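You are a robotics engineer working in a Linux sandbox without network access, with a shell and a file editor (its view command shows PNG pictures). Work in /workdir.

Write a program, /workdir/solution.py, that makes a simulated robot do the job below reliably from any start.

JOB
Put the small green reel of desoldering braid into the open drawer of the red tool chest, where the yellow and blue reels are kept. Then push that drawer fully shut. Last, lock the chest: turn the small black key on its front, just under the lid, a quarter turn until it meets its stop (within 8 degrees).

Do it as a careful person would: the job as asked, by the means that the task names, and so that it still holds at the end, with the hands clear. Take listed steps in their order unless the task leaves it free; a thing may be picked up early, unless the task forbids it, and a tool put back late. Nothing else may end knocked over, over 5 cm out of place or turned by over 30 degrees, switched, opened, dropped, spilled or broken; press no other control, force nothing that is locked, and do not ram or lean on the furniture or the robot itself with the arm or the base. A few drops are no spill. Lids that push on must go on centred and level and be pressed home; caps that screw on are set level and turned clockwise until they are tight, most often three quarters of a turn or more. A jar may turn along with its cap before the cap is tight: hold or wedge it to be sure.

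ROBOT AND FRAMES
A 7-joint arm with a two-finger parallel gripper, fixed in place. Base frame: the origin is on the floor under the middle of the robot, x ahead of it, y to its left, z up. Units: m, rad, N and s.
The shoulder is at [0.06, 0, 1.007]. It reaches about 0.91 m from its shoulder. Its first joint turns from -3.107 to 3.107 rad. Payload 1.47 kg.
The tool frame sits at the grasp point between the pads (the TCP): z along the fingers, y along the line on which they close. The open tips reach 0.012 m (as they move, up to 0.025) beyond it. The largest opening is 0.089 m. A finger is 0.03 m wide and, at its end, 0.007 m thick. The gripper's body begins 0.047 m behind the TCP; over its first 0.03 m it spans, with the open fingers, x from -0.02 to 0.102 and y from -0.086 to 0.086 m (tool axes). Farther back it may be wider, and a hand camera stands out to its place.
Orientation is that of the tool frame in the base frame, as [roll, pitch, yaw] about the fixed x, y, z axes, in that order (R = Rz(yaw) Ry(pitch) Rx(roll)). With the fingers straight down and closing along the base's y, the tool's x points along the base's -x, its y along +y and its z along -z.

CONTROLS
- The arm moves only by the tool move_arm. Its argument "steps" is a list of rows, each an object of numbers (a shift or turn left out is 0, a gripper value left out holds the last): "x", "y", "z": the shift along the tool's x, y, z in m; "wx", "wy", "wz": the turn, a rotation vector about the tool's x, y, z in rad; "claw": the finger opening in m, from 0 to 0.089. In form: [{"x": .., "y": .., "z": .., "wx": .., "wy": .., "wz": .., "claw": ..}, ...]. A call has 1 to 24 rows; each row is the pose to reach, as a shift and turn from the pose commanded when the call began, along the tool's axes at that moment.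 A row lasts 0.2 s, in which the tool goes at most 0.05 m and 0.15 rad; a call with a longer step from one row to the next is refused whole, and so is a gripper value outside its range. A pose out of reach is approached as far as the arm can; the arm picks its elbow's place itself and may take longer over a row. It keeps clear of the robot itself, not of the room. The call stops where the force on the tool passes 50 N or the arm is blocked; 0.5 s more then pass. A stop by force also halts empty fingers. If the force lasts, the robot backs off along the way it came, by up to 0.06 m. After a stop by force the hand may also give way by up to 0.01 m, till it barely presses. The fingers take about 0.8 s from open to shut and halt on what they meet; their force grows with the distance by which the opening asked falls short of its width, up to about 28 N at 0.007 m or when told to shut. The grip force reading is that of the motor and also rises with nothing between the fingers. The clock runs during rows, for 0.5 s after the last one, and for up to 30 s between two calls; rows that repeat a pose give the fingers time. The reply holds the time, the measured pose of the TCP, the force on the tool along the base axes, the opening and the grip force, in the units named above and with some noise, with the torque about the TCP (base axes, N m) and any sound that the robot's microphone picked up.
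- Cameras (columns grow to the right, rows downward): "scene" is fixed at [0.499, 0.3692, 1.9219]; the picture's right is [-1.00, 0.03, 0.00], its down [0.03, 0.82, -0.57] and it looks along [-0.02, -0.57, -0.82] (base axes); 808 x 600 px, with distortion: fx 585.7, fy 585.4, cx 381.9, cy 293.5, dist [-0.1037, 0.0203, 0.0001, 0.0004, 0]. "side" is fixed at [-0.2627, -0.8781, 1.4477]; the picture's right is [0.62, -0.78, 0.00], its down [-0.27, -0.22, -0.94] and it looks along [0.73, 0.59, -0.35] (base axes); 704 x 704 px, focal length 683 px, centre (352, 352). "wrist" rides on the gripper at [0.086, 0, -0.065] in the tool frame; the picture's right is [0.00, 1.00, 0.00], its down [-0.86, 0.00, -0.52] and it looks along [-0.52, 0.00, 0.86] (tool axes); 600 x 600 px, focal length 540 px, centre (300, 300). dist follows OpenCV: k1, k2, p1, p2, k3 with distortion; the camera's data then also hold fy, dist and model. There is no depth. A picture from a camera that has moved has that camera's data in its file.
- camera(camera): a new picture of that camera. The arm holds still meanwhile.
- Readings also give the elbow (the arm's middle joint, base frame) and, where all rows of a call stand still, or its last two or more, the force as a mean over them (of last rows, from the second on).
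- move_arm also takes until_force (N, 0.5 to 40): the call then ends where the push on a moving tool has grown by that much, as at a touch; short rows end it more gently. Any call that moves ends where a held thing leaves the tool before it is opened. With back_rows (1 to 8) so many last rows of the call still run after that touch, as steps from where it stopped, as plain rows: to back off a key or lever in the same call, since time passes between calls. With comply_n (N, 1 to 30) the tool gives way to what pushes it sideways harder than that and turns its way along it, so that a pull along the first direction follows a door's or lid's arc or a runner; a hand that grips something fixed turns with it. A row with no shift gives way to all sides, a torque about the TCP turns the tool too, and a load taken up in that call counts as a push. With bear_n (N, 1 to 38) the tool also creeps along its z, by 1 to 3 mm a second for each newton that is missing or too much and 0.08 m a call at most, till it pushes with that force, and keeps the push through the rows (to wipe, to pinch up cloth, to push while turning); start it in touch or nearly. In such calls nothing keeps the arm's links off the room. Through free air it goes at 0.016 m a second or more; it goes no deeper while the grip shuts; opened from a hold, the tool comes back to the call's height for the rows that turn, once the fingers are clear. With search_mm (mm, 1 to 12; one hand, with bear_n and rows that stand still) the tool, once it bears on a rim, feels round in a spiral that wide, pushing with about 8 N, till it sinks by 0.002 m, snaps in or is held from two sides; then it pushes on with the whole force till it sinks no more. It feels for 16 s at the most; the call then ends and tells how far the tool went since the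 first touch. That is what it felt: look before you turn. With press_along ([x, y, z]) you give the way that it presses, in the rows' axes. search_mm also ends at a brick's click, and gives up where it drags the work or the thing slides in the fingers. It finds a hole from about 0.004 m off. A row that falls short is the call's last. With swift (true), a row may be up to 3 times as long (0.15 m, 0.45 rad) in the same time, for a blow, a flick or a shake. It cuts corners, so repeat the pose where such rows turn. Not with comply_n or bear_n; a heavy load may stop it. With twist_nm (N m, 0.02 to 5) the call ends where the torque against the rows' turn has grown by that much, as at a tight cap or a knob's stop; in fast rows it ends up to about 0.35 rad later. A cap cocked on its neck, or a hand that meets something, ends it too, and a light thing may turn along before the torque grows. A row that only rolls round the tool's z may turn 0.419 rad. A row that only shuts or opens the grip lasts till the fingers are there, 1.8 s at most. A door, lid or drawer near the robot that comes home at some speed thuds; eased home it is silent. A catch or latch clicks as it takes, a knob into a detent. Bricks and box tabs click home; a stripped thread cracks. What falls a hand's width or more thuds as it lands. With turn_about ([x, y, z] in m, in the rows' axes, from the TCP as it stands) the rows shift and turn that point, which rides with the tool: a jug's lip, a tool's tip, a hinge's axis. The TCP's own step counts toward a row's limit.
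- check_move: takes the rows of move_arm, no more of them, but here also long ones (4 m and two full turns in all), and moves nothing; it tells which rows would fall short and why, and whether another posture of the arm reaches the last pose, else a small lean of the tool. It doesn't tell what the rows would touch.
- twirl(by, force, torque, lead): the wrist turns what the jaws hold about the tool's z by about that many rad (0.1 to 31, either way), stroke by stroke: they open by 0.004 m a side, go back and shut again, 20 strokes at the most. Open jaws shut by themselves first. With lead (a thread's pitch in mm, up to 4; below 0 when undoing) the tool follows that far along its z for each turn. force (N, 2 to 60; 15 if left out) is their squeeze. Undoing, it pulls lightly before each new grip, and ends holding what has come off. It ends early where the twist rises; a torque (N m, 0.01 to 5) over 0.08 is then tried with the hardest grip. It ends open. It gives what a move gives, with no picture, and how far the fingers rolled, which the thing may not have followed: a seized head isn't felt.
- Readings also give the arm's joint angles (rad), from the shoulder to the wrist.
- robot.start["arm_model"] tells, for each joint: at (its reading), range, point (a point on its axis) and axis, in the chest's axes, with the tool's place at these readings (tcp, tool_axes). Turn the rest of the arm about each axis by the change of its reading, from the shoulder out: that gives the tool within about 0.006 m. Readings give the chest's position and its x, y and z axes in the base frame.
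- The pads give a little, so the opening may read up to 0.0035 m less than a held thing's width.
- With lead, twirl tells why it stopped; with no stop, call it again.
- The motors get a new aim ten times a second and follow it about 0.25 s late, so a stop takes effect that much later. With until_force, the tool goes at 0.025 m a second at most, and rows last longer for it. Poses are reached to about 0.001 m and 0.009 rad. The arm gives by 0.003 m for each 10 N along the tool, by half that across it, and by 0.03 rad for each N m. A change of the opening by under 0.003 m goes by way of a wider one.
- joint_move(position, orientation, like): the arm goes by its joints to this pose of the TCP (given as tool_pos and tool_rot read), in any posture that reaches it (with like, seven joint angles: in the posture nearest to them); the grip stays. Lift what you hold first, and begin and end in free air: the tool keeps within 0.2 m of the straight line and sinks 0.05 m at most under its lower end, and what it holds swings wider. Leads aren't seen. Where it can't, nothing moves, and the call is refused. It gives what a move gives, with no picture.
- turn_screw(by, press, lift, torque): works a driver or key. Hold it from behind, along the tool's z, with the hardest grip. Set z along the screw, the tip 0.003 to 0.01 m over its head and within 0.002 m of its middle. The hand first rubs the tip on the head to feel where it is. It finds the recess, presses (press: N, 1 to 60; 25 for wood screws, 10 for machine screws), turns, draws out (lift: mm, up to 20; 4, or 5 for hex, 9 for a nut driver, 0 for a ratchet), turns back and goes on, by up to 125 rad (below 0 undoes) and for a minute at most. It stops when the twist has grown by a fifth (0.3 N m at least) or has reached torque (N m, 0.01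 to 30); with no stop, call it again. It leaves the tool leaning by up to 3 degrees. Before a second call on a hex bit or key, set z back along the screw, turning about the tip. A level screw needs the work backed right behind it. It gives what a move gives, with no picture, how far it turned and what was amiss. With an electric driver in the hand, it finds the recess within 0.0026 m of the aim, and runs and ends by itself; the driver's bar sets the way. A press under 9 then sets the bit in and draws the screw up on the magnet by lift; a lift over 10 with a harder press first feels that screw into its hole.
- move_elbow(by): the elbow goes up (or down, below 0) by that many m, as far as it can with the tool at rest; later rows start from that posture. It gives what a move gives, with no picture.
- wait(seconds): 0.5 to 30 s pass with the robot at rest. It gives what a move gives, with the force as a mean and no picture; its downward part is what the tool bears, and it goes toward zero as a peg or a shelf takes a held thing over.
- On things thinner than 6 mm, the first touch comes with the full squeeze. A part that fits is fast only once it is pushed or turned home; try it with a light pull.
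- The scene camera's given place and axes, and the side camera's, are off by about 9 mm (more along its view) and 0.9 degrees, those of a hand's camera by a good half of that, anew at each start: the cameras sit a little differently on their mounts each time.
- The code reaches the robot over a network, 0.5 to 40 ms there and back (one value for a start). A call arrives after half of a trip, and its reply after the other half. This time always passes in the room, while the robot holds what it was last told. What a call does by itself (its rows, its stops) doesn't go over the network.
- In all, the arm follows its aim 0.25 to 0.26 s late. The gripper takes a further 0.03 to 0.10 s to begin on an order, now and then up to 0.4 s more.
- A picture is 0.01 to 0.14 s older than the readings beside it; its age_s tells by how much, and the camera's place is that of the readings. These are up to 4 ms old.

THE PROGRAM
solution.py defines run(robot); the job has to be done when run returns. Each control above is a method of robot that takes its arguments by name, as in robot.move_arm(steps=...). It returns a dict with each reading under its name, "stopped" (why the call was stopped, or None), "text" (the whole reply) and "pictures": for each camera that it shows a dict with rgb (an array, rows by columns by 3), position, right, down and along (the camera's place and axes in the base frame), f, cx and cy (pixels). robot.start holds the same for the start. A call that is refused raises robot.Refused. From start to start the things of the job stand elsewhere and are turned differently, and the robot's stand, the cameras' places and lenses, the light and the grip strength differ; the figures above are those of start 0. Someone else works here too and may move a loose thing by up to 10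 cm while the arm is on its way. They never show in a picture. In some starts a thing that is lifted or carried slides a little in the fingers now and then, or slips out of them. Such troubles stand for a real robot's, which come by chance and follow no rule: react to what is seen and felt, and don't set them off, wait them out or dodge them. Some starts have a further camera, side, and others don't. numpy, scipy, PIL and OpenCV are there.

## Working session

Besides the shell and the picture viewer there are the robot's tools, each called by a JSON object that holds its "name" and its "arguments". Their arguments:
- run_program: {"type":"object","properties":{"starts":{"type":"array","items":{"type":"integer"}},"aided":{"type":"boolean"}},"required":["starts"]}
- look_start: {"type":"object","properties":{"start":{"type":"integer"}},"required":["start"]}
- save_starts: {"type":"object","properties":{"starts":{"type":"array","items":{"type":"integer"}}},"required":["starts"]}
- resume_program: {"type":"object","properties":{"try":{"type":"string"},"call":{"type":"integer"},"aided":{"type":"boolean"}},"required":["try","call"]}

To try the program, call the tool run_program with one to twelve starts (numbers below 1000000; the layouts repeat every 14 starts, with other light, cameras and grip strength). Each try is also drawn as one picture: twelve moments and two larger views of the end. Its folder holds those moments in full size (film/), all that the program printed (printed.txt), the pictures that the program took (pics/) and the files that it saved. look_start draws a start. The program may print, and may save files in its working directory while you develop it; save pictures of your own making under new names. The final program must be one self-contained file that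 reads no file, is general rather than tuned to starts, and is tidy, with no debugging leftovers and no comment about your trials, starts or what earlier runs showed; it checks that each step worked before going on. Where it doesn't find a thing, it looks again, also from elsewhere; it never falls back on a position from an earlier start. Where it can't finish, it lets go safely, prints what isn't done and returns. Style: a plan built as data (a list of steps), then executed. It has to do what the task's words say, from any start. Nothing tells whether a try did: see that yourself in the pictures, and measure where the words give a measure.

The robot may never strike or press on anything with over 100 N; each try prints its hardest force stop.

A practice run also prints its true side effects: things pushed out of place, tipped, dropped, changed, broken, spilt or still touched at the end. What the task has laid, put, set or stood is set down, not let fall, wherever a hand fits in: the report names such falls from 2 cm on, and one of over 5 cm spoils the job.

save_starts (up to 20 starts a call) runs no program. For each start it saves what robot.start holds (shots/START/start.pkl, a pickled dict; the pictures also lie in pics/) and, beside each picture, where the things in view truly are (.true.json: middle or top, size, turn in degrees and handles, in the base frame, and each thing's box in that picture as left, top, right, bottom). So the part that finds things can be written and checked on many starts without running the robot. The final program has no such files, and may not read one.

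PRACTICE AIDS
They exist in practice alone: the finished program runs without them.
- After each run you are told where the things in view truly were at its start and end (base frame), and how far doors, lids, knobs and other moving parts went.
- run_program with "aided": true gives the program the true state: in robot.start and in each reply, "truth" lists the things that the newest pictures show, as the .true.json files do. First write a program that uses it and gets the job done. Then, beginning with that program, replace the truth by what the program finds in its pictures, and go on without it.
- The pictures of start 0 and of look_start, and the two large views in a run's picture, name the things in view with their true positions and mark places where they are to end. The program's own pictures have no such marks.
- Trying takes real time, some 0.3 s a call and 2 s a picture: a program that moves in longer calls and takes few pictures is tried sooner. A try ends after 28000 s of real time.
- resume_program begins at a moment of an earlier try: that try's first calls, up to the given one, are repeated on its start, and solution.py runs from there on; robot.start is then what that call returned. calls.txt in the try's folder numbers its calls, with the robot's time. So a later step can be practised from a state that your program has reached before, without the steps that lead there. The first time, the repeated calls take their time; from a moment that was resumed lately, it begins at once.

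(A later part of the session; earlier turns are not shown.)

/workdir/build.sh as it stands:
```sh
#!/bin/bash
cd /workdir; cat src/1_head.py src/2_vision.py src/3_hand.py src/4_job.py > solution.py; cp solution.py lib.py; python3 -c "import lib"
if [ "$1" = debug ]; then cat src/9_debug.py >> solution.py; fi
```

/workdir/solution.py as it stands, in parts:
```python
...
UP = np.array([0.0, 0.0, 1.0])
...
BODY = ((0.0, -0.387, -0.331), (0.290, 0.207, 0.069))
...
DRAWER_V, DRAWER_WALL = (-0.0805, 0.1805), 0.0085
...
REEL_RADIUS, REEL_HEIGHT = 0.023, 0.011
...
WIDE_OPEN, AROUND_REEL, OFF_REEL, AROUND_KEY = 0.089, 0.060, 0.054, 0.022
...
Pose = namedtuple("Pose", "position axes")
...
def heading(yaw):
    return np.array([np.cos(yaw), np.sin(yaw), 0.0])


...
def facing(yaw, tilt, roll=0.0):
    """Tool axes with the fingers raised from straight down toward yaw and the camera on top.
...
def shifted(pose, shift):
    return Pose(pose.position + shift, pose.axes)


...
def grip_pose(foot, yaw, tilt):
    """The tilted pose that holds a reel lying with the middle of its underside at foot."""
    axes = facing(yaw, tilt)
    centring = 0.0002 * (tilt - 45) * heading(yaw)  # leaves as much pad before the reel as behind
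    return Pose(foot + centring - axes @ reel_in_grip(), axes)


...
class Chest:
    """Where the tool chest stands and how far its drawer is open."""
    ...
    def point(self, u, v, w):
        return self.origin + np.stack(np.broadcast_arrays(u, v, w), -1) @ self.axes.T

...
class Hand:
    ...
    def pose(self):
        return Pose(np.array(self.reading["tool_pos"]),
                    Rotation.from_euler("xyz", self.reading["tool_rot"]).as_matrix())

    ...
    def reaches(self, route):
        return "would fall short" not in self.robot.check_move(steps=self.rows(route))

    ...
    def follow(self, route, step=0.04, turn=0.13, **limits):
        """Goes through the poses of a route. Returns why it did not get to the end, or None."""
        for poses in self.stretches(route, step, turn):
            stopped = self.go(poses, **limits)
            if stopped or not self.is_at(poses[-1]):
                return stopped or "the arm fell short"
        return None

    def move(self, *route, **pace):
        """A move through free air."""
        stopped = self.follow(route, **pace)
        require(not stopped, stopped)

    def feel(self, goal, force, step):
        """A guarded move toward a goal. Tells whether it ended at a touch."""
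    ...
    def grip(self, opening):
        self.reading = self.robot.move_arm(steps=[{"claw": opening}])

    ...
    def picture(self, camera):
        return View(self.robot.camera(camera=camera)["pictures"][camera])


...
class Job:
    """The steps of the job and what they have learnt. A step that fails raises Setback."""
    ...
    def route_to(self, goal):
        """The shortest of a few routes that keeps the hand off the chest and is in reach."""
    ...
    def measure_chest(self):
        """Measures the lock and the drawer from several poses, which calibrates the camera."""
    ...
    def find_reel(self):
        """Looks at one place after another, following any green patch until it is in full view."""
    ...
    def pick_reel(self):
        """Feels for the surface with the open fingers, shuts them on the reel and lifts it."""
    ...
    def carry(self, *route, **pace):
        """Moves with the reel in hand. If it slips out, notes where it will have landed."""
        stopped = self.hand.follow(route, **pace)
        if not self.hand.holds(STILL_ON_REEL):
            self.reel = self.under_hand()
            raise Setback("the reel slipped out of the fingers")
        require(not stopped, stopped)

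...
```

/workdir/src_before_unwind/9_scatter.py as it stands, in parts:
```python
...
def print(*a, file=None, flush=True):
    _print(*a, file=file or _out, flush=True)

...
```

```bash
cd /workdir; cat src/4_job.py
```

```text
# ---------------------------------------------------------------- the job

class Job:
    """The steps of the job and what they have learnt. A step that fails raises Setback."""

    def __init__(self, robot):
        self.hand = Hand(robot)
        self.fixed_views = {name: View(picture) for name, picture in robot.start["pictures"].items()
                            if name != "wrist"}
        self.chest_sought = False
        self.calibration = self.chest = None
        self.contents = None  # points on the drawer's other reels
        self.reel = None      # where the green reel was last known to be
        self.clutter = None   # points of what lies around it
        self.tilt = None      # of the fingers that hold it
        self.spot = None      # the pose that sets it down in the drawer
        self.stuck_in_drawer = False  # it fell in, and the fingers could not get it again

    # -- getting about

    def calibrated(self, view):
        return view.mounted(self.calibration.mount) if self.calibration else view

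    def look(self):
        return self.calibrated(self.hand.picture("wrist"))

    def route_to(self, goal):
        """The shortest of a few routes that keeps the hand off the chest and is in reach."""
        chest, start = self.chest, self.hand.pose
        now, then = chest.hand_gaps([start, goal], self.hand.opening)
        if then.min() < LEAST_GAP:
            return None
        # A part of the hand that starts closer than the least gap may only come away.
        margins = np.minimum(np.clip(min(*now, *then), LEAST_GAP, 0.016), now) - 0.001

        def detours(pose):
            shifts = chest.ways_round(pose, self.hand.opening)
            return [[]] + [[shifted(pose, shift)] for shift in shifts]

        def length(route):
            positions = [pose.position for pose in [start] + route]
            return np.linalg.norm(np.diff(positions, axis=0), axis=1).sum() + 0.001 * len(route)

        def is_clear(route):
            poses = [pose for a, b in zip([start] + route, route)
                     for pose in between(a, b, 0.01, 0.1)]
            return (chest.hand_gaps(poses, self.hand.opening) >= margins).all()

        routes = sorted((leave + arrive + [goal] for leave in detours(start)
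                         for arrive in detours(goal)), key=length)
        clear = itertools.islice(filter(is_clear, routes), 5)
        return next(filter(self.hand.reaches, clear), None)

    def travel(self, *goals):
        """Goes to the first of the goals that has a route. Tells whether one had."""
        route = next(filter(None, map(self.route_to, goals)), None)
        if route:
            self.hand.move(*route)
        return bool(route)

    def chest_pose(self, u, v, w, tilt, roll=0.0):
        return Pose(self.chest.point(u, v, w), facing(self.chest.yaw, tilt, roll))

    # -- the chest

    def look_around(self):
        """New pictures from the fixed cameras, and from the hand ahead and to both sides."""
        hand, views = self.hand, []
        for yaw in (-0.8, 0.0, 0.8):
            if not views:
                hand.roll_to(facing(yaw, 68))
            if not hand.follow([aloft(yaw, 0.36, 0.39, 68)]):
                views.append(hand.picture("wrist"))
        return [hand.picture(name) for name in self.fixed_views] + views

    def find_chest(self):
        """Places the chest roughly: by the scene camera at first, and then by looking around."""
        again, self.chest_sought = self.chest_sought, True
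        self.chest = self.calibration = None
        self.chest = fit_chest(self.look_around() if again else [self.fixed_views["scene"]])
        require(self.chest, "no red chest in sight")
        self.hand.roll_to(facing(self.chest.yaw, 0))

    def read_chest(self, view, window):
        """Adds a view's landmarks to the calibration and moves the chest to suit."""
        chest, calibration, view = self.chest, self.calibration, self.calibrated(view)
        ray = find_lock(view, chest, window)
        if ray is None:
            return False
        calibration.see_lock(view, ray)
        for colour in ("yellow", "blue") if chest.opening else ():
            for reel in find_reels(view, colour, chest):
                if reel.misfit < 0.2 and chest.over_drawer(reel.centre):
                    calibration.see_reel(view, reel)
        require(calibration.solve() < 1.5, "the views of the chest do not agree")
        chest.origin = calibration.landmarks[0] - COLLAR_U * heading(chest.yaw)
        return True

    def read_drawer(self, views):
        """Takes the chest's yaw and the drawer's opening from the drawer's rim."""
        chest = self.chest
        rims = [find_drawer_rim(self.calibrated(view), chest) for view in views]
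        rims = [chest.local(rim) for rim in rims if rim is not None]
        require(rims, "no open drawer in sight")
        slope, at_lock = np.median([np.polyfit(rim[:, 1], rim[:, 0], 1) for rim in rims], axis=0)
        chest.yaw -= np.arctan(slope)
        chest.opening = RIM_U - at_lock / np.hypot(1, slope)

    def measure_chest(self):
        """Measures the lock and the drawer from several poses, which calibrates the camera."""
        chest = self.chest
        chest.opening = 0.2  # until it is measured, keep clear of a drawer that is far out
        for u, v in ((-0.2, 0.03), (-0.28, -0.07), (-0.24, 0.13)):
            if self.travel(self.chest_pose(u, v, 0.16, 45), self.chest_pose(u + 0.04, v, 0.18, 35)):
                views = [self.look()]
                ray = search_lock(views[0], chest)
                if ray is not None:
                    break
        else:
            raise Setback("the lock is not in sight")
        chest.origin = views[0].at_height(ray, chest.origin[2])
        self.calibration = Calibration(chest.origin)
        self.read_drawer(views)
        sighted = self.read_chest(views[0], 0.02)
        for stand in ((-0.15, 0.02, 0.06, 60, 0), (-0.15, 0.06, 0.10, 45, -55),
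                      (-0.15, -0.02, 0.10, 45, 55), (-0.13, 0.02, 0.11, 35, 0)):
            if self.travel(self.chest_pose(*stand)):
                views.append(self.look())
                sighted += self.read_chest(views[-1], 0.02)
        require(sighted >= 3, "the lock was seen too seldom")
        self.read_drawer(views)
        self.contents = drawer_contents(self.calibrated(views[-1]), chest)
        require(len(self.contents), "the open drawer holds no yellow or blue reels")
        print(f"The chest's lock is at {chest.origin.round(3)} m; "
              f"its drawer is open by {chest.opening:.3f} m.")

    # -- finding the reel

    def green_reels(self, view, misfit):
        return [reel for reel in find_reels(view, "green", self.chest)
                if reel.misfit < misfit and np.linalg.norm(reel.centre - SHOULDER) < REACH
                and reel.distance < 4 * np.linalg.norm(reel.centre - view.position)]

    def look_down_at(self, point):
        """A picture from well above a point, or None where the hand cannot get one."""
        chest = self.chest
        if chest.in_drawer(point):
            stands = [self.chest_pose(-0.14, 0.02, 0.06, tilt) for tilt in (38, 50)]
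        else:
            yaws = (bearing(point), chest.yaw, chest.yaw + 0.8)
            stands = [camera_pose(point, distance, facing(yaw, tilt))
                      for distance in (0.3, 0.22) for yaw in yaws for tilt in (30, 45, 60, 80)]
            stands = [stand for stand in stands if not chest.hides(point, stand)]
        return self.look() if self.travel(*stands) else None

    def places_to_search(self):
        """Where the reel was last, then what the fixed cameras suggest, then the whole bench."""
        chest, first_time = self.chest, self.reel is None
        if not first_time:
            yield self.reel
        for name, view in self.fixed_views.items():
            view = view if first_time else self.hand.picture(name)
            yield from (reel.centre for reel in self.green_reels(view, 0.6)[:2])
        yield chest.point(-chest.opening / 2, np.mean(DRAWER_V), DRAWER_FLOOR + REEL_HEIGHT / 2)
        for u, v in ((-0.17, -0.25), (-0.17, -0.45), (-0.17, -0.65), (0.05, -0.55), (-0.17, -0.85),
                     (-0.12, -0.05), (-0.12, 0.15)):
            yield chest.point(u, v, BODY[0][2] + REEL_HEIGHT / 2)

    def find_reel(self):
        """Looks at one place after another, following any green patch until it is in full view."""
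        require(not self.hand.holds(STILL_ON_REEL), "the hand is not empty")
        self.hand.grip(WIDE_OPEN)
        for place in self.places_to_search():
            for _ in range(3):
                view = self.look_down_at(place)
                reels = self.green_reels(view, 1.5) if view else []
                if not reels:
                    break
                centred = np.linalg.norm(reels[0].centre - place) < 0.06
                place = reels[0].centre
                if centred and reels[0].misfit < (0.6 if self.chest.in_drawer(place) else 0.3):
                    self.reel, self.clutter = place, clutter_around(view, place)
                    print(f"The green reel lies at {place.round(3)} m.")
                    return
                if centred:
                    break
        raise Setback("the green reel is nowhere in sight")

    # -- moving the reel

    def approach_reel(self):
        """Lines up for the grasp in reach that leaves most room; returns its yaw and tilt."""
        chest, foot = self.chest, self.reel - REEL_HEIGHT / 2 * UP
        options = []
        for tilt, swing in itertools.product((30, 38, 46, 54, 60), range(-75, 76, 15)):
            yaw = bearing(foot) + np.radians(swing)
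            grasp = grip_pose(foot, yaw, tilt)
            low = shifted(grasp, HOVER_HEIGHT * UP)
            high = drawn_back(low, HOVER_BACK)
            gap = chest.clearance([high, low, grasp], AROUND_REEL).min()
            ahead, aside, _ = ((self.clutter - foot) @ turned([0, 0, yaw])).T
            in_the_way = (np.abs(ahead - 0.005) < 0.02) & (np.abs(aside) < AROUND_REEL / 2 + 0.015)
            cost = abs(swing) + 3 * (tilt - 30) + in_the_way.sum() + 10000 * max(0, 0.015 - gap)
            if gap > LEAST_GAP:
                beyond = shifted(low, 0.015 * heading(bearing(foot)))
                options.append((cost, yaw, tilt, [high, beyond, grasp]))
        for _, yaw, tilt, route in sorted(options, key=lambda option: option[0]):
            if self.hand.reaches(route) and self.travel(route[0]):
                return yaw, tilt
        raise Setback("the reel lies where the hand cannot grasp it")

    def sight_reel_again(self, slack):
        """Measures the reel from close by; it must still lie where it was."""
        view = self.look()
        reels = self.green_reels(view, 0.4)
        require(reels, "the reel has gone from under the hand")
        reel, before = reels[0], self.reel
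        by_size = view.position + reel.distance * reel.direction
        self.reel = by_size if by_size[2] > reel.centre[2] + 0.007 else reel.centre
        require(np.linalg.norm((self.reel - before)[:2]) < slack, "the reel has moved")

    def reel_must_stay(self):
        """A reel that fell into the drawer is set down anew, unless the hand cannot get at it."""
        return self.stuck_in_drawer and self.chest.in_drawer(self.reel)

    def pick_reel(self):
        """Feels for the surface with the open fingers, shuts them on the reel and lifts it."""
        hand = self.hand
        self.stuck_in_drawer = self.chest.in_drawer(self.reel)
        hand.grip(AROUND_REEL)
        yaw, self.tilt = self.approach_reel()

        def above_reel(height):
            return grip_pose(self.reel + (height - REEL_HEIGHT / 2) * UP, yaw, self.tilt)

        self.sight_reel_again(0.012)
        hand.move(above_reel(HOVER_HEIGHT), step=0.015)
        self.sight_reel_again(0.003)

        # The tips come forward as they shut, so they touch down first and then rise by as much.
        closing_drop = (reel_in_grip()[2] - tip_reach(AROUND_REEL)) * np.cos(np.radians(self.tilt))
        # A reel that looks raised off the bench may only be upside down, so they feel all the way.
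        underlay = 0 if self.stuck_in_drawer else self.reel[2] - REEL_HEIGHT / 2 - self.chest.bench
        touched = hand.feel(above_reel(-closing_drop - underlay - 0.005), force=2.5, step=0.0012)
        height = hand.pose.position[2] + closing_drop - above_reel(0).position[2] if touched else 0
        require(height < 0.006, "a finger came down on something")
        hand.move(above_reel(height + 0.0006))
        hand.grip(0.0)
        if not hand.holds(ON_REEL):
            hand.grip(AROUND_REEL)
            raise Setback("the fingers missed the reel")
        self.stuck_in_drawer = False
        lifted = above_reel(HOVER_HEIGHT)
        if self.chest.in_drawer(self.reel):
            self.carry(lifted)
        else:
            self.carry(lifted, drawn_back(lifted, HOVER_BACK))

    def under_hand(self):
        """Where a reel would lie that came straight down from the fingers."""
        chest, (position, axes) = self.chest, self.hand.pose
        surface = chest.floor if chest.in_drawer(position) else chest.bench
        return np.append((position + axes @ reel_in_grip())[:2], surface + REEL_HEIGHT / 2)

    def carry(self, *route, **pace):
        """Moves with the reel in hand. If it slips out, notes where it will have landed."""
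        stopped = self.hand.follow(route, **pace)
        if not self.hand.holds(STILL_ON_REEL):
            self.reel = self.under_hand()
            raise Setback("the reel slipped out of the fingers")
        require(not stopped, stopped)

    def choose_spot(self):
        """The pose that sets the reel on the drawer's floor with most room all round."""
        chest = self.chest
        front = INSIDE_U - chest.opening
        places = np.mgrid[front + 0.03:-0.03:0.005,
                          DRAWER_V[0] + 0.04:DRAWER_V[1] - 0.04:0.005].reshape(2, -1).T
        require(len(places), "the drawer is not open far enough")
        feet = chest.point(*places.T, DRAWER_FLOOR)
        others = cKDTree(self.contents[:, :2])
        beside_reel = np.minimum(others.query(feet[:, :2])[0], places[:, 0] - front) - REEL_RADIUS
        fingers = hand_shape(OFF_REEL)
        fingers = fingers[fingers[:, 2] > 0, :3]
        best = (0.005, None)
        for swing in (0, -15, 15, -30, 30):
            poses = [grip_pose(foot, chest.yaw + np.radians(swing), self.tilt) for foot in feet]
            tips = np.array([pose.position + fingers @ pose.axes.T for pose in poses])
            gaps = [chest.clearance([shifted(pose, height * UP) for pose in poses], OFF_REEL)
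                    for height in (0, 0.025, 0.05)]
            room = np.min(gaps + [beside_reel, others.query(tips[..., :2])[0].min(1)], axis=0)
            best = max(best, (room.max() - abs(swing) * 1e-4, poses[room.argmax()]),
                       key=lambda scored: scored[0])
        require(best[1], "the drawer has no room for the reel as it is held")
        return best[1]

    def beside_drawer(self):
        """The pose that holds the reel just over the bench, to the right of the open drawer."""
        foot = self.chest.point(-0.14, DRAWER_V[0] - 0.125, BODY[0][2] + 0.04)
        return grip_pose(foot, self.chest.yaw, self.tilt)

    def carry_reel(self):
        """Carries the reel low over the bench, up beside the drawer and slowly over its wall."""
        self.spot = self.choose_spot()
        over_spot = shifted(self.spot, (DRAWER_RIM - DRAWER_FLOOR + 0.01) * UP)
        low = self.beside_drawer()
        high = Pose(np.append(low.position[:2], over_spot.position[2]), over_spot.axes)
        first, *rest = [over_spot] if self.chest.in_drawer(self.reel) else [low, high]
        route = self.route_to(first)
        require(route and self.hand.reaches([*route, *rest, over_spot]),
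                "the arm has no way to the drawer")
        self.carry(*route, *rest)
        self.carry(over_spot, step=0.012)

    def set_reel_down(self):
        """Lowers the reel until it touches, and only then opens the fingers."""
        hand, spot = self.hand, self.spot
        self.reel = self.under_hand()
        touched = (hand.feel(shifted(spot, HOVER_HEIGHT * UP), force=2.5, step=0.003)
                   or hand.feel(shifted(spot, -0.008 * UP), force=2.5, step=0.0012))
        require(hand.holds(STILL_ON_REEL), "the reel slipped out of the fingers")
        require(touched and hand.pose.position[2] < spot.position[2] + HOVER_HEIGHT,
                "the reel did not come down on the drawer's floor")
        hand.grip(OFF_REEL)
        hand.move(shifted(spot, 0.05 * UP), step=0.02)

    def check_reel_stowed(self):
        self.hand.grip(AROUND_REEL)
        view = self.look_down_at(self.reel)
        reels = self.green_reels(view, 0.6) if view else []
        require(reels and self.chest.in_drawer(reels[0].centre), "the reel is not in the drawer")
        print("The green reel lies in the drawer.")

    # -- the drawer

    def shut_drawer(self):
        """Pushes on the drawer's pull with the shut finger tips and eases it home."""
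        hand, chest = self.hand, self.chest
        corner = np.array([FINGER_HALF_WIDTH, 0, tip_reach(0)])

        def pushing(opening, rise=0.0):
            # The fingers level out as they near the chest, so that the camera stays behind them.
            axes = facing(chest.yaw, np.interp(opening, [0.04, 0.15], [55, 38]))
            tip = chest.point(PULL_U - opening, np.mean(DRAWER_V), PULL_W + rise)
            return Pose(tip - axes @ corner, axes)

        hand.grip(0.0)
        ready = chest.opening + 0.015
        require(self.travel(pushing(ready, rise=0.05)), "there is no way to the drawer's front")
        hand.move(pushing(ready), step=0.02)
        for opening, force, step in ((0.04, 8, 0.005), (0.006, 8, 0.005), (-0.01, 6, 0.0003)):
            stuck = opening < ready and hand.feel(pushing(opening), force, step)
            if stuck:
                break
        left = PULL_U - chest.local(hand.pose.position + hand.pose.axes @ corner)[0]
        chest.opening = max(left, 0.0)
        hand.move(pushing(chest.opening + 0.03))
        require(stuck and left < 0.004, f"the drawer is not home ({left:.3f} m to go)")
        chest.opening = 0.0
        print("The drawer is shut.")

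    # -- the key

    def face_key(self, u, roll):
        return self.chest_pose(u, 0, 0, 90, roll)

    def key_roll(self):
        return np.degrees(turn_between(self.face_key(0, 0).axes, self.hand.pose.axes)[2])

    def is_at_key(self):
        position, axes = self.hand.pose
        return np.linalg.norm(position - self.chest.origin) < 0.075 and abs(axes[2, 2]) < 0.2

    def take_key(self):
        """Sights the lock all through the turn, which centres the roll on it, and grips the key."""
        hand, chest = self.hand, self.chest
        hand.grip(AROUND_KEY)
        views, sighted = [], 0
        for roll in (90, 45, 0):
            require(self.travel(self.face_key(OFF_KEY_U, roll)), "there is no way to the key")
            views.append(self.look())
            sighted += self.read_chest(views[-1], 0.012)
        require(sighted >= 2, "the lock is not in sight")
        angle = key_angle([self.calibrated(view) for view in views], chest)
        angle = 0 if abs(angle) < 8 else min(angle, 90)
        hand.move(self.face_key(-0.07, angle))
        on_key = self.face_key(ON_KEY_U - tip_reach(0), angle)
        require(not hand.feel(on_key, force=3, step=0.003), "a finger met the key end on")
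        hand.move(on_key)
        hand.grip(0.0)
        require(hand.holds(ON_KEY), "the fingers missed the key")

    def turn_key(self):
        """Turns clockwise, slowly at the end, until the key's stop twists back."""
        hand = self.hand
        u = self.chest.local(hand.pose.position)[0]
        if self.key_roll() < 80:
            hand.follow([self.face_key(u, 82)], turn=0.06, twist_nm=0.3)
        stopped = hand.follow([self.face_key(u, 100)], turn=0.015, twist_nm=0.2)
        require(hand.holds(ON_KEY), "the key slipped out of the fingers")
        require(stopped and "torque" in stopped, "the key met no stop")
        require(self.key_roll() > 86, f"the key sticks at {self.key_roll():.0f} degrees")

    def release_key(self):
        self.hand.grip(AROUND_KEY)
        self.hand.move(self.face_key(OFF_KEY_U, self.key_roll()), step=0.02)
        angle = key_angle([self.look()], self.chest)
        require(abs(angle - 90) <= 8, f"the key stands at {angle} degrees, not at its stop")
        print(f"The key stands at its stop, turned by {angle} degrees.")

    def stand_clear(self):
        require(self.travel(self.chest_pose(-0.13, 0, 0.05, 70, 45), self.face_key(-0.11, 90)),
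                "there is no way back")

    # -- after a setback

    def lay_reel_aside(self):
        """Sets a reel that is still held on the bench, beside the drawer if there is a way."""
        hand = self.hand
        hand.follow(self.route_to(self.beside_drawer()) or [])
        self.reel = self.under_hand()
        if hand.holds(STILL_ON_REEL):
            hand.feel(shifted(hand.pose, -0.35 * UP), force=2.5, step=0.002)
            require(self.height_over_reel() < 0.04, "the reel is too high to be let go")
            hand.grip(OFF_REEL)

    def height_over_reel(self):
        return self.hand.pose.position[2] - self.under_hand()[2]

    def let_go(self):
        """Leaves the hand empty and a little way off whatever it was at."""
        hand = self.hand
        if self.is_at_key():
            hand.grip(AROUND_KEY)
            hand.move(self.face_key(OFF_KEY_U, self.key_roll()), step=0.02)
        elif hand.holds(STILL_ON_REEL):
            self.lay_reel_aside()
        if self.height_over_reel() < 0.03:
            raised = shifted(hand.pose, HOVER_HEIGHT * UP)
            hand.follow([raised, drawn_back(raised, HOVER_BACK)], step=0.02)

    def regroup(self):
        """Lets go, and undoes the twist that low reaches can leave in the arm."""
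        if self.chest is None:
            return
        self.let_go()
        # With the fingers in line with the forearm, the wrist turns over in little room.
        *in_line, bent = (aloft(bearing(self.chest.origin), 0.45, 0.45, tilt)
                          for tilt in (95, 110, 78))
        if self.hand.is_twisted() and self.travel(*in_line):
            self.hand.untwist_to(bent)


# ---------------------------------------------------------------- the plan

# After a setback the plan goes on from the step's again_from, until the step has had its tries.
Step = namedtuple("Step", "name action again_from tries needless_if", defaults=[None])

PLAN = [
    Step("find the tool chest", Job.find_chest, Job.find_chest, 3),
    Step("measure the chest", Job.measure_chest, Job.find_chest, 3),
    Step("find the green reel", Job.find_reel, Job.find_reel, 3),
    Step("pick up the reel", Job.pick_reel, Job.find_reel, 10, Job.reel_must_stay),
    Step("carry the reel to the drawer", Job.carry_reel, Job.find_reel, 8, Job.reel_must_stay),
    Step("set the reel down there", Job.set_reel_down, Job.find_reel, 5, Job.reel_must_stay),
    Step("see that the reel lies in the drawer", Job.check_reel_stowed, Job.find_reel, 4),
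    Step("push the drawer shut", Job.shut_drawer, Job.shut_drawer, 3),
    Step("take hold of the key", Job.take_key, Job.take_key, 3),
    Step("turn the key to its stop", Job.turn_key, Job.shut_drawer, 3),
    Step("let go of the key", Job.release_key, Job.take_key, 3),
    Step("stand clear", Job.stand_clear, Job.stand_clear, 2),
]


def attempt(name, action, job):
    """Tells whether an action worked, and prints why not."""
    try:
        action(job)
    except (Setback, job.hand.robot.Refused) as setback:
        print(f"Could not {name}: {setback}.")
        return False
    return True


def run(robot):
    job, setbacks, index = Job(robot), Counter(), 0
    while index < len(PLAN):
        step = PLAN[index]
        if (step.needless_if and step.needless_if(job)) or attempt(step.name, step.action, job):
            index += 1
            continue
        attempt("get the hand clear", Job.regroup, job)
        setbacks[step] += 1
        if setbacks[step] == step.tries:
            print("Not done:", "; ".join(left.name for left in PLAN[index:]))
            return
        index = [earlier.action for earlier in PLAN].index(step.again_from)
    print("Done: the reel is in the drawer, the drawer is shut and the chest is locked.")
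```

```bash
cd /workdir; cat src/9_flip_exp.py; cat src/9_scatter.py; cat lg.sh
```

```text
def run(robot):
    job = Job(robot); hand = job.hand
    job.chest = chest = Chest([0.463, -0.536, 1.231], -0.7854, 0.15)
    job.fixed_views = {}
    job.measure_chest()
    job.reel = np.array([0.218, -0.58, 0.906])
    job.find_reel()
    job.pick_reel()
    print("tilt", job.tilt, "opening", hand.opening, np.round(hand.reading["joint angles"], 2))


_left = list("TTTTHTTH")
_carry = Job.carry_reel
_out = open("scatter.txt", "w")
_print = print
def print(*a, file=None, flush=True):
    _print(*a, file=file or _out, flush=True)

def _scatter(self):
    if not _left:
        return _carry(self)
    hand, chest = self.hand, self.chest
    rng = np.random.default_rng(int(hand.reading["clock"] * 1000))
    kind = _left.pop(0)
    low = self.beside_drawer()
    route = self.route_to(low)
    require(route, "HARNESS no way to the drawer")
    if kind == "T":
        self.carry(*route)
        for _ in range(50):
            u, v = rng.uniform(-0.215, -0.03), rng.uniform(-0.3, 0.11)
            if u < -0.08 and v < -0.13:
                continue
            goal = grip_pose(chest.point(u, v, BODY[0][2] + 0.013), chest.yaw, 58)
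            route = self.route_to(goal)
            if route:
                break
        self.carry(*route)
        hand.grip(OFF_REEL)
        hand.move(drawn_back(hand.pose, 0.04))
        print("LAID", round(u, 3), round(v, 3))
        self.travel(grip_pose(chest.point(-0.12, -0.14, DRAWER_RIM + 0.015), chest.yaw, 30))
    else:
        high = grip_pose(chest.point(-0.14, DRAWER_V[0] - 0.125, DRAWER_RIM + 0.01), chest.yaw, self.tilt)
        over = grip_pose(chest.point(-0.12, DRAWER_V[0] - 0.02, DRAWER_RIM + 0.012), chest.yaw, self.tilt)
        self.carry(*route, high)
        rows = hand.rows(between(hand.pose, over, 0.012, 0.1))
        k = int(rng.integers(1, len(rows) - 1))
        for row in rows[k:]:
            row["claw"] = OFF_REEL
        hand.reading = hand.robot.move_arm(steps=rows)
        print("DROPPED at row", k, "of", len(rows))
    self.reel = self.under_hand()
    raise Setback("harness")
PLAN[4] = PLAN[4]._replace(action=_scatter, tries=30)
#!/bin/bash
sed -E "s/'wrist_force'/F/; s/'tool_pos'/p/; s/'grip_width'/w/; s/'grasp_force'/g/; s/, 'joint angles': \[[^]]*\]//; s/'clock'/t/; s/<<module>//; s/<_run_code//; s/'steps': //; s/; the commanded pose is now the measured one//; s/stopped in row/row/" "$1"
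```

```bash
cd /workdir; cat > src/9_flip_exp.py <<'EOF'

def show(hand, label):
    r = hand.reading
    print(label, "p", np.round(r["tool_pos"], 4), "F", r["wrist_force"], "T", r["wrist_torque"], "w", r["grip_width"], "g", r["grasp_force"], "j", np.round(r["joint angles"], 2))

def run(robot):
    job = Job(robot); hand = job.hand
    job.chest = chest = Chest([0.463, -0.536, 1.231], -0.7854, 0.15)
    job.fixed_views = {}
    job.measure_chest()
    job.reel = np.array([0.218, -0.58, 0.906])
    job.find_reel()
    job.pick_reel()
    print("tilt", job.tilt, "opening", hand.opening, np.round(hand.reading["joint angles"], 2))
    hand.picture("wrist")
    g = grip_pose(np.zeros(3), 0.0, job.tilt)
    centre_tool = g.axes.T @ (0.008 * UP - g.position)
    print("centre_tool", centre_tool)
    yaw = chest.yaw - np.pi / 2
    def holding(centre, tilt):
        axes = facing(yaw, tilt)
        return Pose(centre - axes @ centre_tool, axes)
    site = chest.point(-0.14, DRAWER_V[0] - 0.125, BODY[0][2])
    route = job.route_to(holding(site + 0.04 * UP, 20))
    print("route", route)
    job.carry(*route)
    show(hand, "at site")
    job.carry(holding(site + 0.035 * UP, job.tilt - 90))
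    show(hand, "turned")
    hand.picture("wrist"); hand.picture("scene")
    print(hand.feel(holding(site + 0.015 * UP, job.tilt - 90), force=2.5, step=0.0012))
    show(hand, "touched")
    print("centre height", (hand.pose.position + hand.pose.axes @ centre_tool - site)[2])
    hand.picture("wrist")
EOF
./build.sh debug && sed -i 's/itertools.product((30, 38, 46, 54, 60), range/itertools.product((58,), range/' solution.py && cat src/9_flip_exp.py >> solution.py; cat src/9_debug.py; ls runs | tail -8
```

```text
_plain_run = run


class _Logged:
    def __init__(self, robot):
        self._robot, self.start, self.Refused = robot, robot.start, robot.Refused
        self._log = open("log.txt", "w")
        self._n = 0

    def __getattr__(self, name):
        method = getattr(self._robot, name)

        def call(**arguments):
            import inspect
            self._n += 1
            who = [f.function for f in inspect.stack()[1:7] if f.function not in ("run", "_plain_run", "<genexpr>")]
            reply = method(**arguments)
            short = {k: (len(v) if k == "steps" else v) for k, v in arguments.items()}
            if name in ("camera", "check_move"):
                print(self._n, name, short, "<".join(who[:4]), reply.get("would fall short", "") if name == "check_move" else "", file=self._log, flush=True)
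            else:
                print(self._n, name, short, "<".join(who[:4]), {k: reply.get(k) for k in ("clock", "tool_pos", "wrist_force", "grip_width", "grasp_force", "heard", "stopped", "fell short", "joint angles") if reply.get(k) is not None}, file=self._log, flush=True)
            if name == "move_arm" and "short" in reply["text"]:
                print("   TEXT", reply["text"][reply["text"].find("short") - 60:][:300], file=self._log, flush=True)
            return reply
        return call


def run(robot):
    _plain_run(_Logged(robot))
030_start16366
030_start4101
030_start5216
030_start6331
030_start7446
030_start8561
030_start9676
031_start11906
```

{"name": "resume_program", "arguments": {"try": "030_start11906", "call": 114}}

```text
start 11906: the program crashed; ended at 176 s after 26 calls; force stops 0; side effects: wick tipped; picture: runs/032_start11906/film.png
truly, at the start (base frame, m): desoldering braid middle [0.034, -0.728, 0.905], turned 125.0 degrees; inside of the tool chest braid drawer top [0.494, -0.497, 1.114], turned -135.0 degrees; tool chest braid drawer middle [0.473, -0.477, 1.122], slid to 0.15 (shut 0.0, open 0.212); tool chest lock key middle [0.453, -0.527, 1.231], turned to 0.0 degrees (shut 0.0, open 90.0); desoldering braid middle [0.461, -0.464, 1.119], turned -125.0 degrees; desoldering braid middle [0.516, -0.404, 1.119], turned -141.0 degrees
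truly, at the end (base frame, m): desoldering braid middle [0.388, -0.497, 1.119], turned 91.0 degrees; inside of the tool chest braid drawer top [0.494, -0.497, 1.114], turned -135.0 degrees; tool chest braid drawer middle [0.473, -0.477, 1.122], slid to 0.15 (shut 0.0, open 0.212); tool chest lock key middle [0.453, -0.527, 1.231], turned to 0.0 degrees (shut 0.0, open 90.0); desoldering braid middle [0.461, -0.464, 1.119], turned -125.0 degrees; desoldering braid middle [0.516, -0.404, 1.119], turned -141.0 degrees; desoldering braid middle [0.53, -0.529, 1.119], turned -129.0 degrees; desoldering braid middle [0.589, -0.47, 1.119], turned -136.0 degrees; tool chest tweezers drawer middle [0.58, -0.583, 1.171], slid to 0.0 (shut 0.0, open 0.212); tool chest lid middle [0.503, -0.705, 1.29], turned to -0.0 degrees (shut 0.0, open 95.0); tool chest drivers drawer middle [0.478, -0.68, 1.067], slid to 0.0 (shut 0.0, open 0.212); tool chest flux drawer middle [0.381, -0.782, 1.171], slid to 0.0 (shut 0.0, open 0.212); tool chest boards drawer middle [0.478, -0.68, 1.006], slid to 0.0 (shut 0.0, open 0.212); tool chest stubs drawer middle [0.381, -0.782, 1.122], slid to 0.0 (shut 0.0, open 0.212); flux pen middle [0.469, -0.286, 0.908], turned -55.0 degrees; brass standoff middle [0.559, -0.361, 0.913], turned -135.0 degrees
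truly, parts that move: tool chest braid drawer slides from 0 (shut) to 212 (open) mm: 150 at the start, 150 to 150 on the way, 150 at the end; tool chest lock key turns from 0 (shut) to 90 (open) degrees: 0 at the start, 0 to 0 on the way, 0 at the end; tool chest tweezers drawer slides from 0 (shut) to 212 (open) mm: 0 at the start, 0 to 0 on the way, 0 at the end; tool chest drivers drawer slides from 0 (shut) to 212 (open) mm: 0 at the start, 0 to 0 on the way, 0 at the end; tool chest boards drawer slides from 0 (shut) to 212 (open) mm: 0 at the start, 0 to 0 on the way, 0 at the end; tool chest lid turns from 0 (shut) to 95 (open) degrees: -0 at the start, -0 to -0 on the way, -0 at the end; tool chest stubs drawer slides from 0 (shut) to 212 (open) mm: 0 at the start, 0 to 0 on the way, 0 at the end; tool chest flux drawer slides from 0 (shut) to 212 (open) mm: 0 at the start, 0 to 0 on the way, 0 at the end
The chest's lock is at [ 0.464 -0.537  1.231] m; its drawer is open by 0.150 m.
The green reel lies at [ 0.387 -0.496  1.119] m.
Traceback (most recent call last):
  File "solution.py", line 1182, in run
    job.pick_reel()
    ~~~~~~~~~~~~~^^
  File "solution.py", line 870, in pick_reel
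    yaw, self.tilt = self.approach_reel()
                     ~~~~~~~~~~~~~~~~~~^^
  File "solution.py", line 849, in approach_reel
    raise Setback("the reel lies where the hand cannot grasp it")
<run_path>.Setback: the reel lies where the hand cannot grasp it
```

```bash
cd /workdir; cat runs/030_start11906/printed.txt; sed -n 55,118p runs/030_start11906/calls.txt | cut -c1-170
```

```text
The chest's lock is at [ 0.463 -0.536  1.231] m; its drawer is open by 0.149 m.
The green reel lies at [ 0.033 -0.727  0.906] m.
Could not carry the reel to the drawer: the reel slipped out of the fingers.
The green reel lies at [ 0.319 -0.511  0.906] m.
Could not carry the reel to the drawer: the drawer has no room for the reel as it is held.
The green reel lies at [ 0.222 -0.582  0.906] m.
Could not pick up the reel: the reel has moved.
The green reel lies at [ 0.271 -0.645  0.906] m.
Could not carry the reel to the drawer: the drawer has no room for the reel as it is held.
The green reel lies at [ 0.218 -0.58   0.906] m.
The green reel lies in the drawer.
The drawer is shut.
The key stands at its stop, turned by 90 degrees.
Done: the reel is in the drawer, the drawer is shut and the chest is locked.
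55 69.2 s move_arm
56 69.2 s check_move
57 73.1 s move_arm
58 76.0 s joint_move
59 77.2 s move_arm
60 77.2 s check_move
61 80.5 s move_arm
62 80.5 s camera
63 81.6 s move_arm
64 81.6 s check_move
65 81.6 s check_move
66 83.3 s move_arm
67 83.3 s camera
68 84.5 s move_arm
69 84.5 s check_move
70 86.4 s move_arm
71 86.4 s camera
72 87.6 s move_arm
73 87.6 s check_move
74 87.6 s check_move
75 89.5 s move_arm
76 89.5 s camera
77 91.1 s move_arm
78 91.1 s camera
79 95.2 s move_arm
80 96.3 s move_arm
81 98.0 s move_arm
82 99.3 s move_arm
83 99.6 s check_move
84 101.3 s move_arm
85 106.2 s move_arm
86 107.1 s move_arm
87 108.6 s move_arm
88 108.6 s check_move
89 113.3 s move_arm
90 117.8 s joint_move
91 118.9 s move_arm
92 118.9 s check_move
93 122.3 s move_arm
94 122.3 s camera
95 123.2 s move_arm
96 123.2 s check_move
97 123.2 s check_move
98 125.0 s move_arm
99 125.0 s camera
100 126.5 s move_arm
101 126.5 s camera
102 131.9 s move_arm
103 132.8 s move_arm
104 133.9 s move_arm
105 135.3 s move_arm
106 136.6 s move_arm
107 136.9 s check_move
108 136.9 s check_move
109 139.9 s move_arm
110 144.0 s move_arm
111 147.1 s move_arm
112 150.8 s move_arm
113 151.8 s move_arm
114 153.3 s move_arm
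115 154.2 s move_arm
116 154.2 s check_move
117 155.9 s move_arm
118 155.9 s camera
```

{"name": "resume_program", "arguments": {"try": "030_start11906", "call": 91}}

```text
start 11906: the program crashed; ended at 150 s after 31 calls; force stops 0; side effects: wick tipped; wick is still touched; picture: runs/033_start11906/film.png
truly, at the start (base frame, m): desoldering braid middle [0.034, -0.728, 0.905], turned 125.0 degrees; inside of the tool chest braid drawer top [0.494, -0.497, 1.114], turned -135.0 degrees; tool chest braid drawer middle [0.473, -0.477, 1.122], slid to 0.15 (shut 0.0, open 0.212); tool chest lock key middle [0.453, -0.527, 1.231], turned to 0.0 degrees (shut 0.0, open 90.0); desoldering braid middle [0.461, -0.464, 1.119], turned -125.0 degrees; desoldering braid middle [0.516, -0.404, 1.119], turned -141.0 degrees
truly, at the end (base frame, m): desoldering braid middle [0.211, -0.552, 0.947], turned 77.0 degrees; inside of the tool chest braid drawer top [0.494, -0.497, 1.114], turned -135.0 degrees; tool chest braid drawer middle [0.473, -0.477, 1.122], slid to 0.15 (shut 0.0, open 0.212); tool chest lock key middle [0.453, -0.527, 1.231], turned to 0.0 degrees (shut 0.0, open 90.0); tool chest spools drawer middle [0.478, -0.68, 0.941], slid to 0.0 (shut 0.0, open 0.212); desoldering braid middle [0.461, -0.464, 1.119], turned -125.0 degrees; tool chest boards drawer middle [0.478, -0.68, 1.006], slid to 0.0 (shut 0.0, open 0.212); heat sink middle [0.132, -0.846, 0.91], turned -120.0 degrees; tool chest drivers drawer middle [0.478, -0.68, 1.067], slid to 0.0 (shut 0.0, open 0.212); tool chest stubs drawer middle [0.381, -0.782, 1.122], slid to 0.0 (shut 0.0, open 0.212); desoldering braid middle [0.53, -0.529, 1.119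], turned -129.0 degrees; tool chest flux drawer middle [0.381, -0.782, 1.171], slid to 0.0 (shut 0.0, open 0.212); flux pen middle [0.469, -0.286, 0.908], turned -55.0 degrees; desoldering braid middle [0.516, -0.404, 1.119], turned -141.0 degrees; brass standoff middle [0.559, -0.361, 0.913], turned -135.0 degrees; desoldering braid middle [0.589, -0.47, 1.119], turned -136.0 degrees
truly, parts that move: tool chest braid drawer slides from 0 (shut) to 212 (open) mm: 150 at the start, 150 to 150 on the way, 150 at the end; tool chest lock key turns from 0 (shut) to 90 (open) degrees: 0 at the start, 0 to 0 on the way, 0 at the end; tool chest lid turns from 0 (shut) to 95 (open) degrees: -0 at the start, -0 to -0 on the way, -0 at the end; tool chest tweezers drawer slides from 0 (shut) to 212 (open) mm: 0 at the start, 0 to 0 on the way, 0 at the end; tool chest flux drawer slides from 0 (shut) to 212 (open) mm: 0 at the start, 0 to 0 on the way, 0 at the end; tool chest drivers drawer slides from 0 (shut) to 212 (open) mm: 0 at the start, 0 to 0 on the way, 0 at the end; tool chest stubs drawer slides from 0 (shut) to 212 (open) mm: 0 at the start, 0 to 0 on the way, 0 at the end; tool chest boards drawer slides from 0 (shut) to 212 (open) mm: 0 at the start, 0 to 0 on the way, 0 at the end
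The chest's lock is at [ 0.465 -0.537  1.231] m; its drawer is open by 0.150 m.
The green reel lies at [ 0.218 -0.581  0.905] m.
tilt 58 opening 0.0454 [-1.58  0.09  0.3   2.55  0.1  -0.51 -0.09]
centre_tool [-0.00959341  0.          0.01705572]
route None
Traceback (most recent call last):
  File "solution.py", line 1195, in run
    job.carry(*route)
    ~~~~~~~~~^^^^^^^^
TypeError: <run_path>.Job.carry() argument after * must be an iterable, not NoneType
```

```bash
cd /workdir; cat > src/9_flip_exp.py <<'EOF'

def show(hand, label):
    r = hand.reading
    print(label, "p", np.round(r["tool_pos"], 4), "F", r["wrist_force"], "T", r["wrist_torque"], "w", r["grip_width"], "g", r["grasp_force"], "j", np.round(r["joint angles"], 2))

def run(robot):
    job = Job(robot); hand = job.hand
    job.chest = chest = Chest([0.465, -0.537, 1.231], -0.7854, 0.15)
    job.tilt = 58
    g = grip_pose(np.zeros(3), 0.0, job.tilt)
    centre_tool = g.axes.T @ (0.008 * UP - g.position)
    yaw = chest.yaw - np.radians(135)
    def holding(centre, tilt, yaw=yaw):
        axes = facing(yaw, tilt)
        return Pose(centre - axes @ centre_tool, axes)
    site = chest.point(-0.14, DRAWER_V[0] - 0.125, BODY[0][2])
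    hand.reading = robot.wait(seconds=0.5)
    route = job.route_to(holding(site + 0.05 * UP, 25, chest.yaw))
    print("route", route)
    job.carry(*route)
    show(hand, "at site")
    route = [holding(site + 0.05 * UP, 0, chest.yaw - 1.2), holding(site + 0.04 * UP, job.tilt - 90)]
    print(hand.reaches(route))
    job.carry(*route)
    show(hand, "turned")
    hand.picture("wrist"); hand.picture("scene")
    print(hand.feel(holding(site + 0.015 * UP, job.tilt - 90), force=2.5, step=0.0012))
    show(hand, "touched")
    print("centre height", (hand.pose.position + hand.pose.axes @ centre_tool - site)[2])
    hand.picture("wrist")
EOF
./build.sh debug && cat src/9_flip_exp.py >> solution.py; tail -5 runs/033_start11906/calls.txt
```

```text
118 145.6 s move_arm
119 146.7 s move_arm
120 148.3 s move_arm
121 149.6 s move_arm
122 149.7 s camera
```

{"name": "resume_program", "arguments": {"try": "033_start11906", "call": 122}}

```text
start 11906: the program ran to its end; ended at 162 s after 9 calls; force stops 0; side effects: wick tipped; wick is still touched; picture: runs/034_start11906/film.png
truly, at the start (base frame, m): desoldering braid middle [0.034, -0.728, 0.905], turned 125.0 degrees; inside of the tool chest braid drawer top [0.494, -0.497, 1.114], turned -135.0 degrees; tool chest braid drawer middle [0.473, -0.477, 1.122], slid to 0.15 (shut 0.0, open 0.212); tool chest lock key middle [0.453, -0.527, 1.231], turned to 0.0 degrees (shut 0.0, open 90.0); desoldering braid middle [0.461, -0.464, 1.119], turned -125.0 degrees; desoldering braid middle [0.516, -0.404, 1.119], turned -141.0 degrees
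truly, at the end (base frame, m): desoldering braid middle [0.224, -0.583, 0.923], turned -90.0 degrees; inside of the tool chest braid drawer top [0.494, -0.497, 1.114], turned -135.0 degrees; tool chest braid drawer middle [0.473, -0.477, 1.122], slid to 0.15 (shut 0.0, open 0.212); tool chest lock key middle [0.453, -0.527, 1.231], turned to 0.0 degrees (shut 0.0, open 90.0); heat sink middle [0.132, -0.846, 0.91], turned -120.0 degrees; tool chest spools drawer middle [0.478, -0.68, 0.941], slid to 0.0 (shut 0.0, open 0.212); tool chest boards drawer middle [0.478, -0.68, 1.006], slid to 0.0 (shut 0.0, open 0.212); tool chest drivers drawer middle [0.478, -0.68, 1.067], slid to 0.0 (shut 0.0, open 0.212); tool chest stubs drawer middle [0.381, -0.782, 1.122], slid to 0.0 (shut 0.0, open 0.212); desoldering braid middle [0.461, -0.464, 1.119], turned -125.0 degrees; tool chest flux drawer middle [0.381, -0.782, 1.171], slid to 0.0 (shut 0.0, open 0.212); desoldering braid middle [0.53, -0.529, 1.119], turned -129.0 degrees; flux pen middle [0.469, -0.286, 0.908], turned -55.0 degrees; desoldering braid middle [0.516, -0.404, 1.119], turned -141.0 degrees; brass standoff middle [0.559, -0.361, 0.913], turned -135.0 degrees; antistatic tray middle [-0.005, -0.97, 0.912], turned -134.0 degrees
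truly, parts that move: tool chest braid drawer slides from 0 (shut) to 212 (open) mm: 150 at the start, 150 to 150 on the way, 150 at the end; tool chest lock key turns from 0 (shut) to 90 (open) degrees: 0 at the start, 0 to 0 on the way, 0 at the end; tool chest lid turns from 0 (shut) to 95 (open) degrees: -0 at the start, -0 to -0 on the way, -0 at the end; tool chest tweezers drawer slides from 0 (shut) to 212 (open) mm: 0 at the start, 0 to 0 on the way, 0 at the end; tool chest drivers drawer slides from 0 (shut) to 212 (open) mm: 0 at the start, 0 to 0 on the way, 0 at the end; tool chest flux drawer slides from 0 (shut) to 212 (open) mm: 0 at the start, 0 to 0 on the way, 0 at the end; tool chest stubs drawer slides from 0 (shut) to 212 (open) mm: 0 at the start, 0 to 0 on the way, 0 at the end; tool chest boards drawer slides from 0 (shut) to 212 (open) mm: 0 at the start, 0 to 0 on the way, 0 at the end
route [Pose(position=array([ 0.22174565, -0.58436617,  0.96951208]), axes=array([[ 6.40855205e-01, -7.07108080e-01,  2.98835690e-01],
       [-6.40857559e-01, -7.07105483e-01, -2.98836788e-01],
       [ 4.22618262e-01,  2.77555756e-17, -9.06307787e-01]]))]
at site p [ 0.2218 -0.5849  0.9699] F [0.2, -0.3, 0.6] T [0.03, -0.02, -0.02] w 0.0457 g 20.9 j [-2.53  0.78  1.44  1.86 -0.78  0.84 -0.07]
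True
turned p [ 0.2029 -0.5838  0.9499] F [0.2, -0.5, -1.1] T [-0.03, 0.01, -0.01] w 0.0457 g 20.5 j [-2.31  0.67  1.04  1.64 -0.02  1.02  1.74]
True
touched p [ 0.2045 -0.5833  0.934 ] F [1.8, -0.1, 1.5] T [0.04, -0.03, -0.01] w 0.0457 g 20.6 j [-2.3   0.69  1.02  1.66 -0.02  0.99  1.73]
centre height 0.024679825322743487
```

```bash
cd /workdir; ls runs/034_start11906/pics runs/034_start11906/film; cat mont.py | head -30
```

```text
runs/034_start11906/film:
00_118s.png
01_125s.png
02_125s.png
03_132s.png
04_139s.png
05_139s.png
06_147s.png
07_147s.png
08_158s.png
09_158s.png
10_158s.png
11_162s.png

runs/034_start11906/pics:
146_wrist.json
146_wrist.png
153_wrist.json
153_wrist.png
154_scene.json
154_scene.png
156_wrist.json
156_wrist.png
import sys, cv2, numpy as np
def mont(files,out,cols,w):
    ims=[]
    for f in files:
        im=cv2.imread(f)
        if im is None: im=np.zeros((100,100,3),np.uint8)
        h=int(im.shape[0]*w/im.shape[1]); im=cv2.resize(im,(w,h),interpolation=cv2.INTER_AREA)
        cv2.putText(im,f[-34:],(3,14),0,0.45,(0,255,255),1)
        ims.append(im)
    H=max(i.shape[0] for i in ims)
    ims=[np.pad(i,((0,H-i.shape[0]),(0,0),(0,0))) for i in ims]
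    while len(ims)%cols: ims.append(np.zeros_like(ims[0]))
    cv2.imwrite(out,np.vstack([np.hstack(ims[i:i+cols]) for i in range(0,len(ims),cols)]))
if __name__=='__main__':
    mont(sys.argv[4:],sys.argv[1],int(sys.argv[2]),int(sys.argv[3]))
```

View /workdir/runs/034_start11906/film.png

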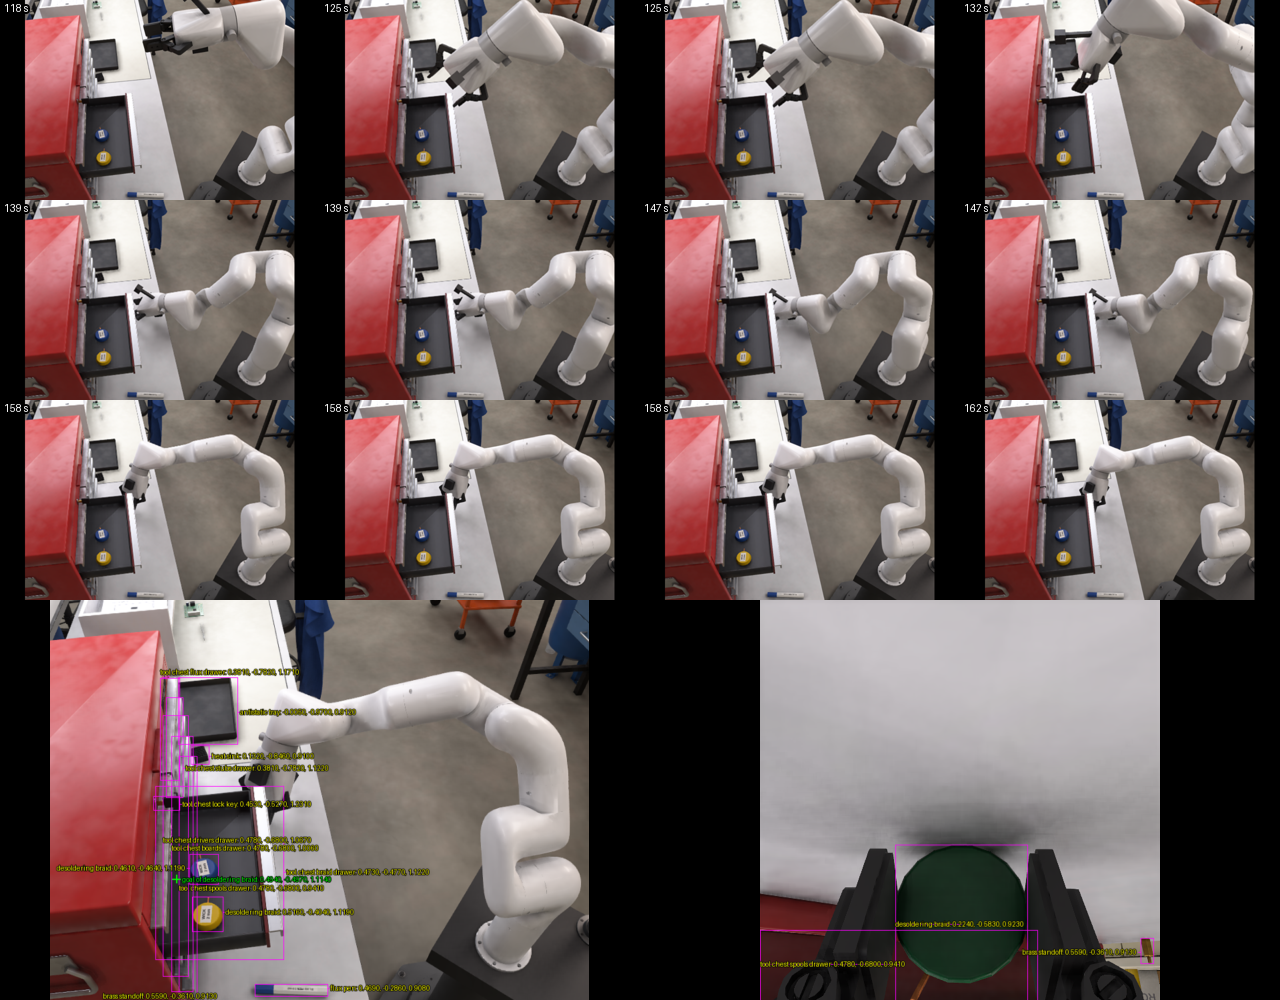

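```bash
cd /workdir; cat > src/9_flip_exp.py <<'EOF'

def show(hand, label):
    r = hand.reading
    print(label, "p", np.round(r["tool_pos"], 4), "F", r["wrist_force"], "T", r["wrist_torque"], "w", r["grip_width"], "g", r["grasp_force"], r["stopped"], r.get("heard"))

def run(robot):
    job = Job(robot); hand = job.hand
    job.chest = chest = Chest([0.465, -0.537, 1.231], -0.7854, 0.15)
    yaw = chest.yaw - np.radians(135)
    hand.reading = robot.wait(seconds=0.5)
    show(hand, "start")
    start = hand.pose
    def arc(a):
        a = np.radians(a)
        return shifted(start, REEL_RADIUS * (np.sin(a) * heading(yaw) - (1 - np.cos(a)) * UP))
    for a in (0, 10, 20, 30, 40):
        down = (hand.pose.axes.T @ -UP).tolist()
        hand.follow([arc(a)], step=0.001, bear_n=8, press_along=down)
        show(hand, f"arc {a}")
        print(hand.reading["text"][-300:])
        hand.picture("wrist")
    hand.grip(OFF_REEL + 0.01)
    show(hand, "open")
    hand.move(shifted(hand.pose, 0.04 * UP))
    hand.picture("wrist")
EOF
./build.sh debug && cat src/9_flip_exp.py >> solution.py; tail -2 runs/034_start11906/calls.txt
```

```text
130 161.9 s move_arm
131 161.9 s camera
```

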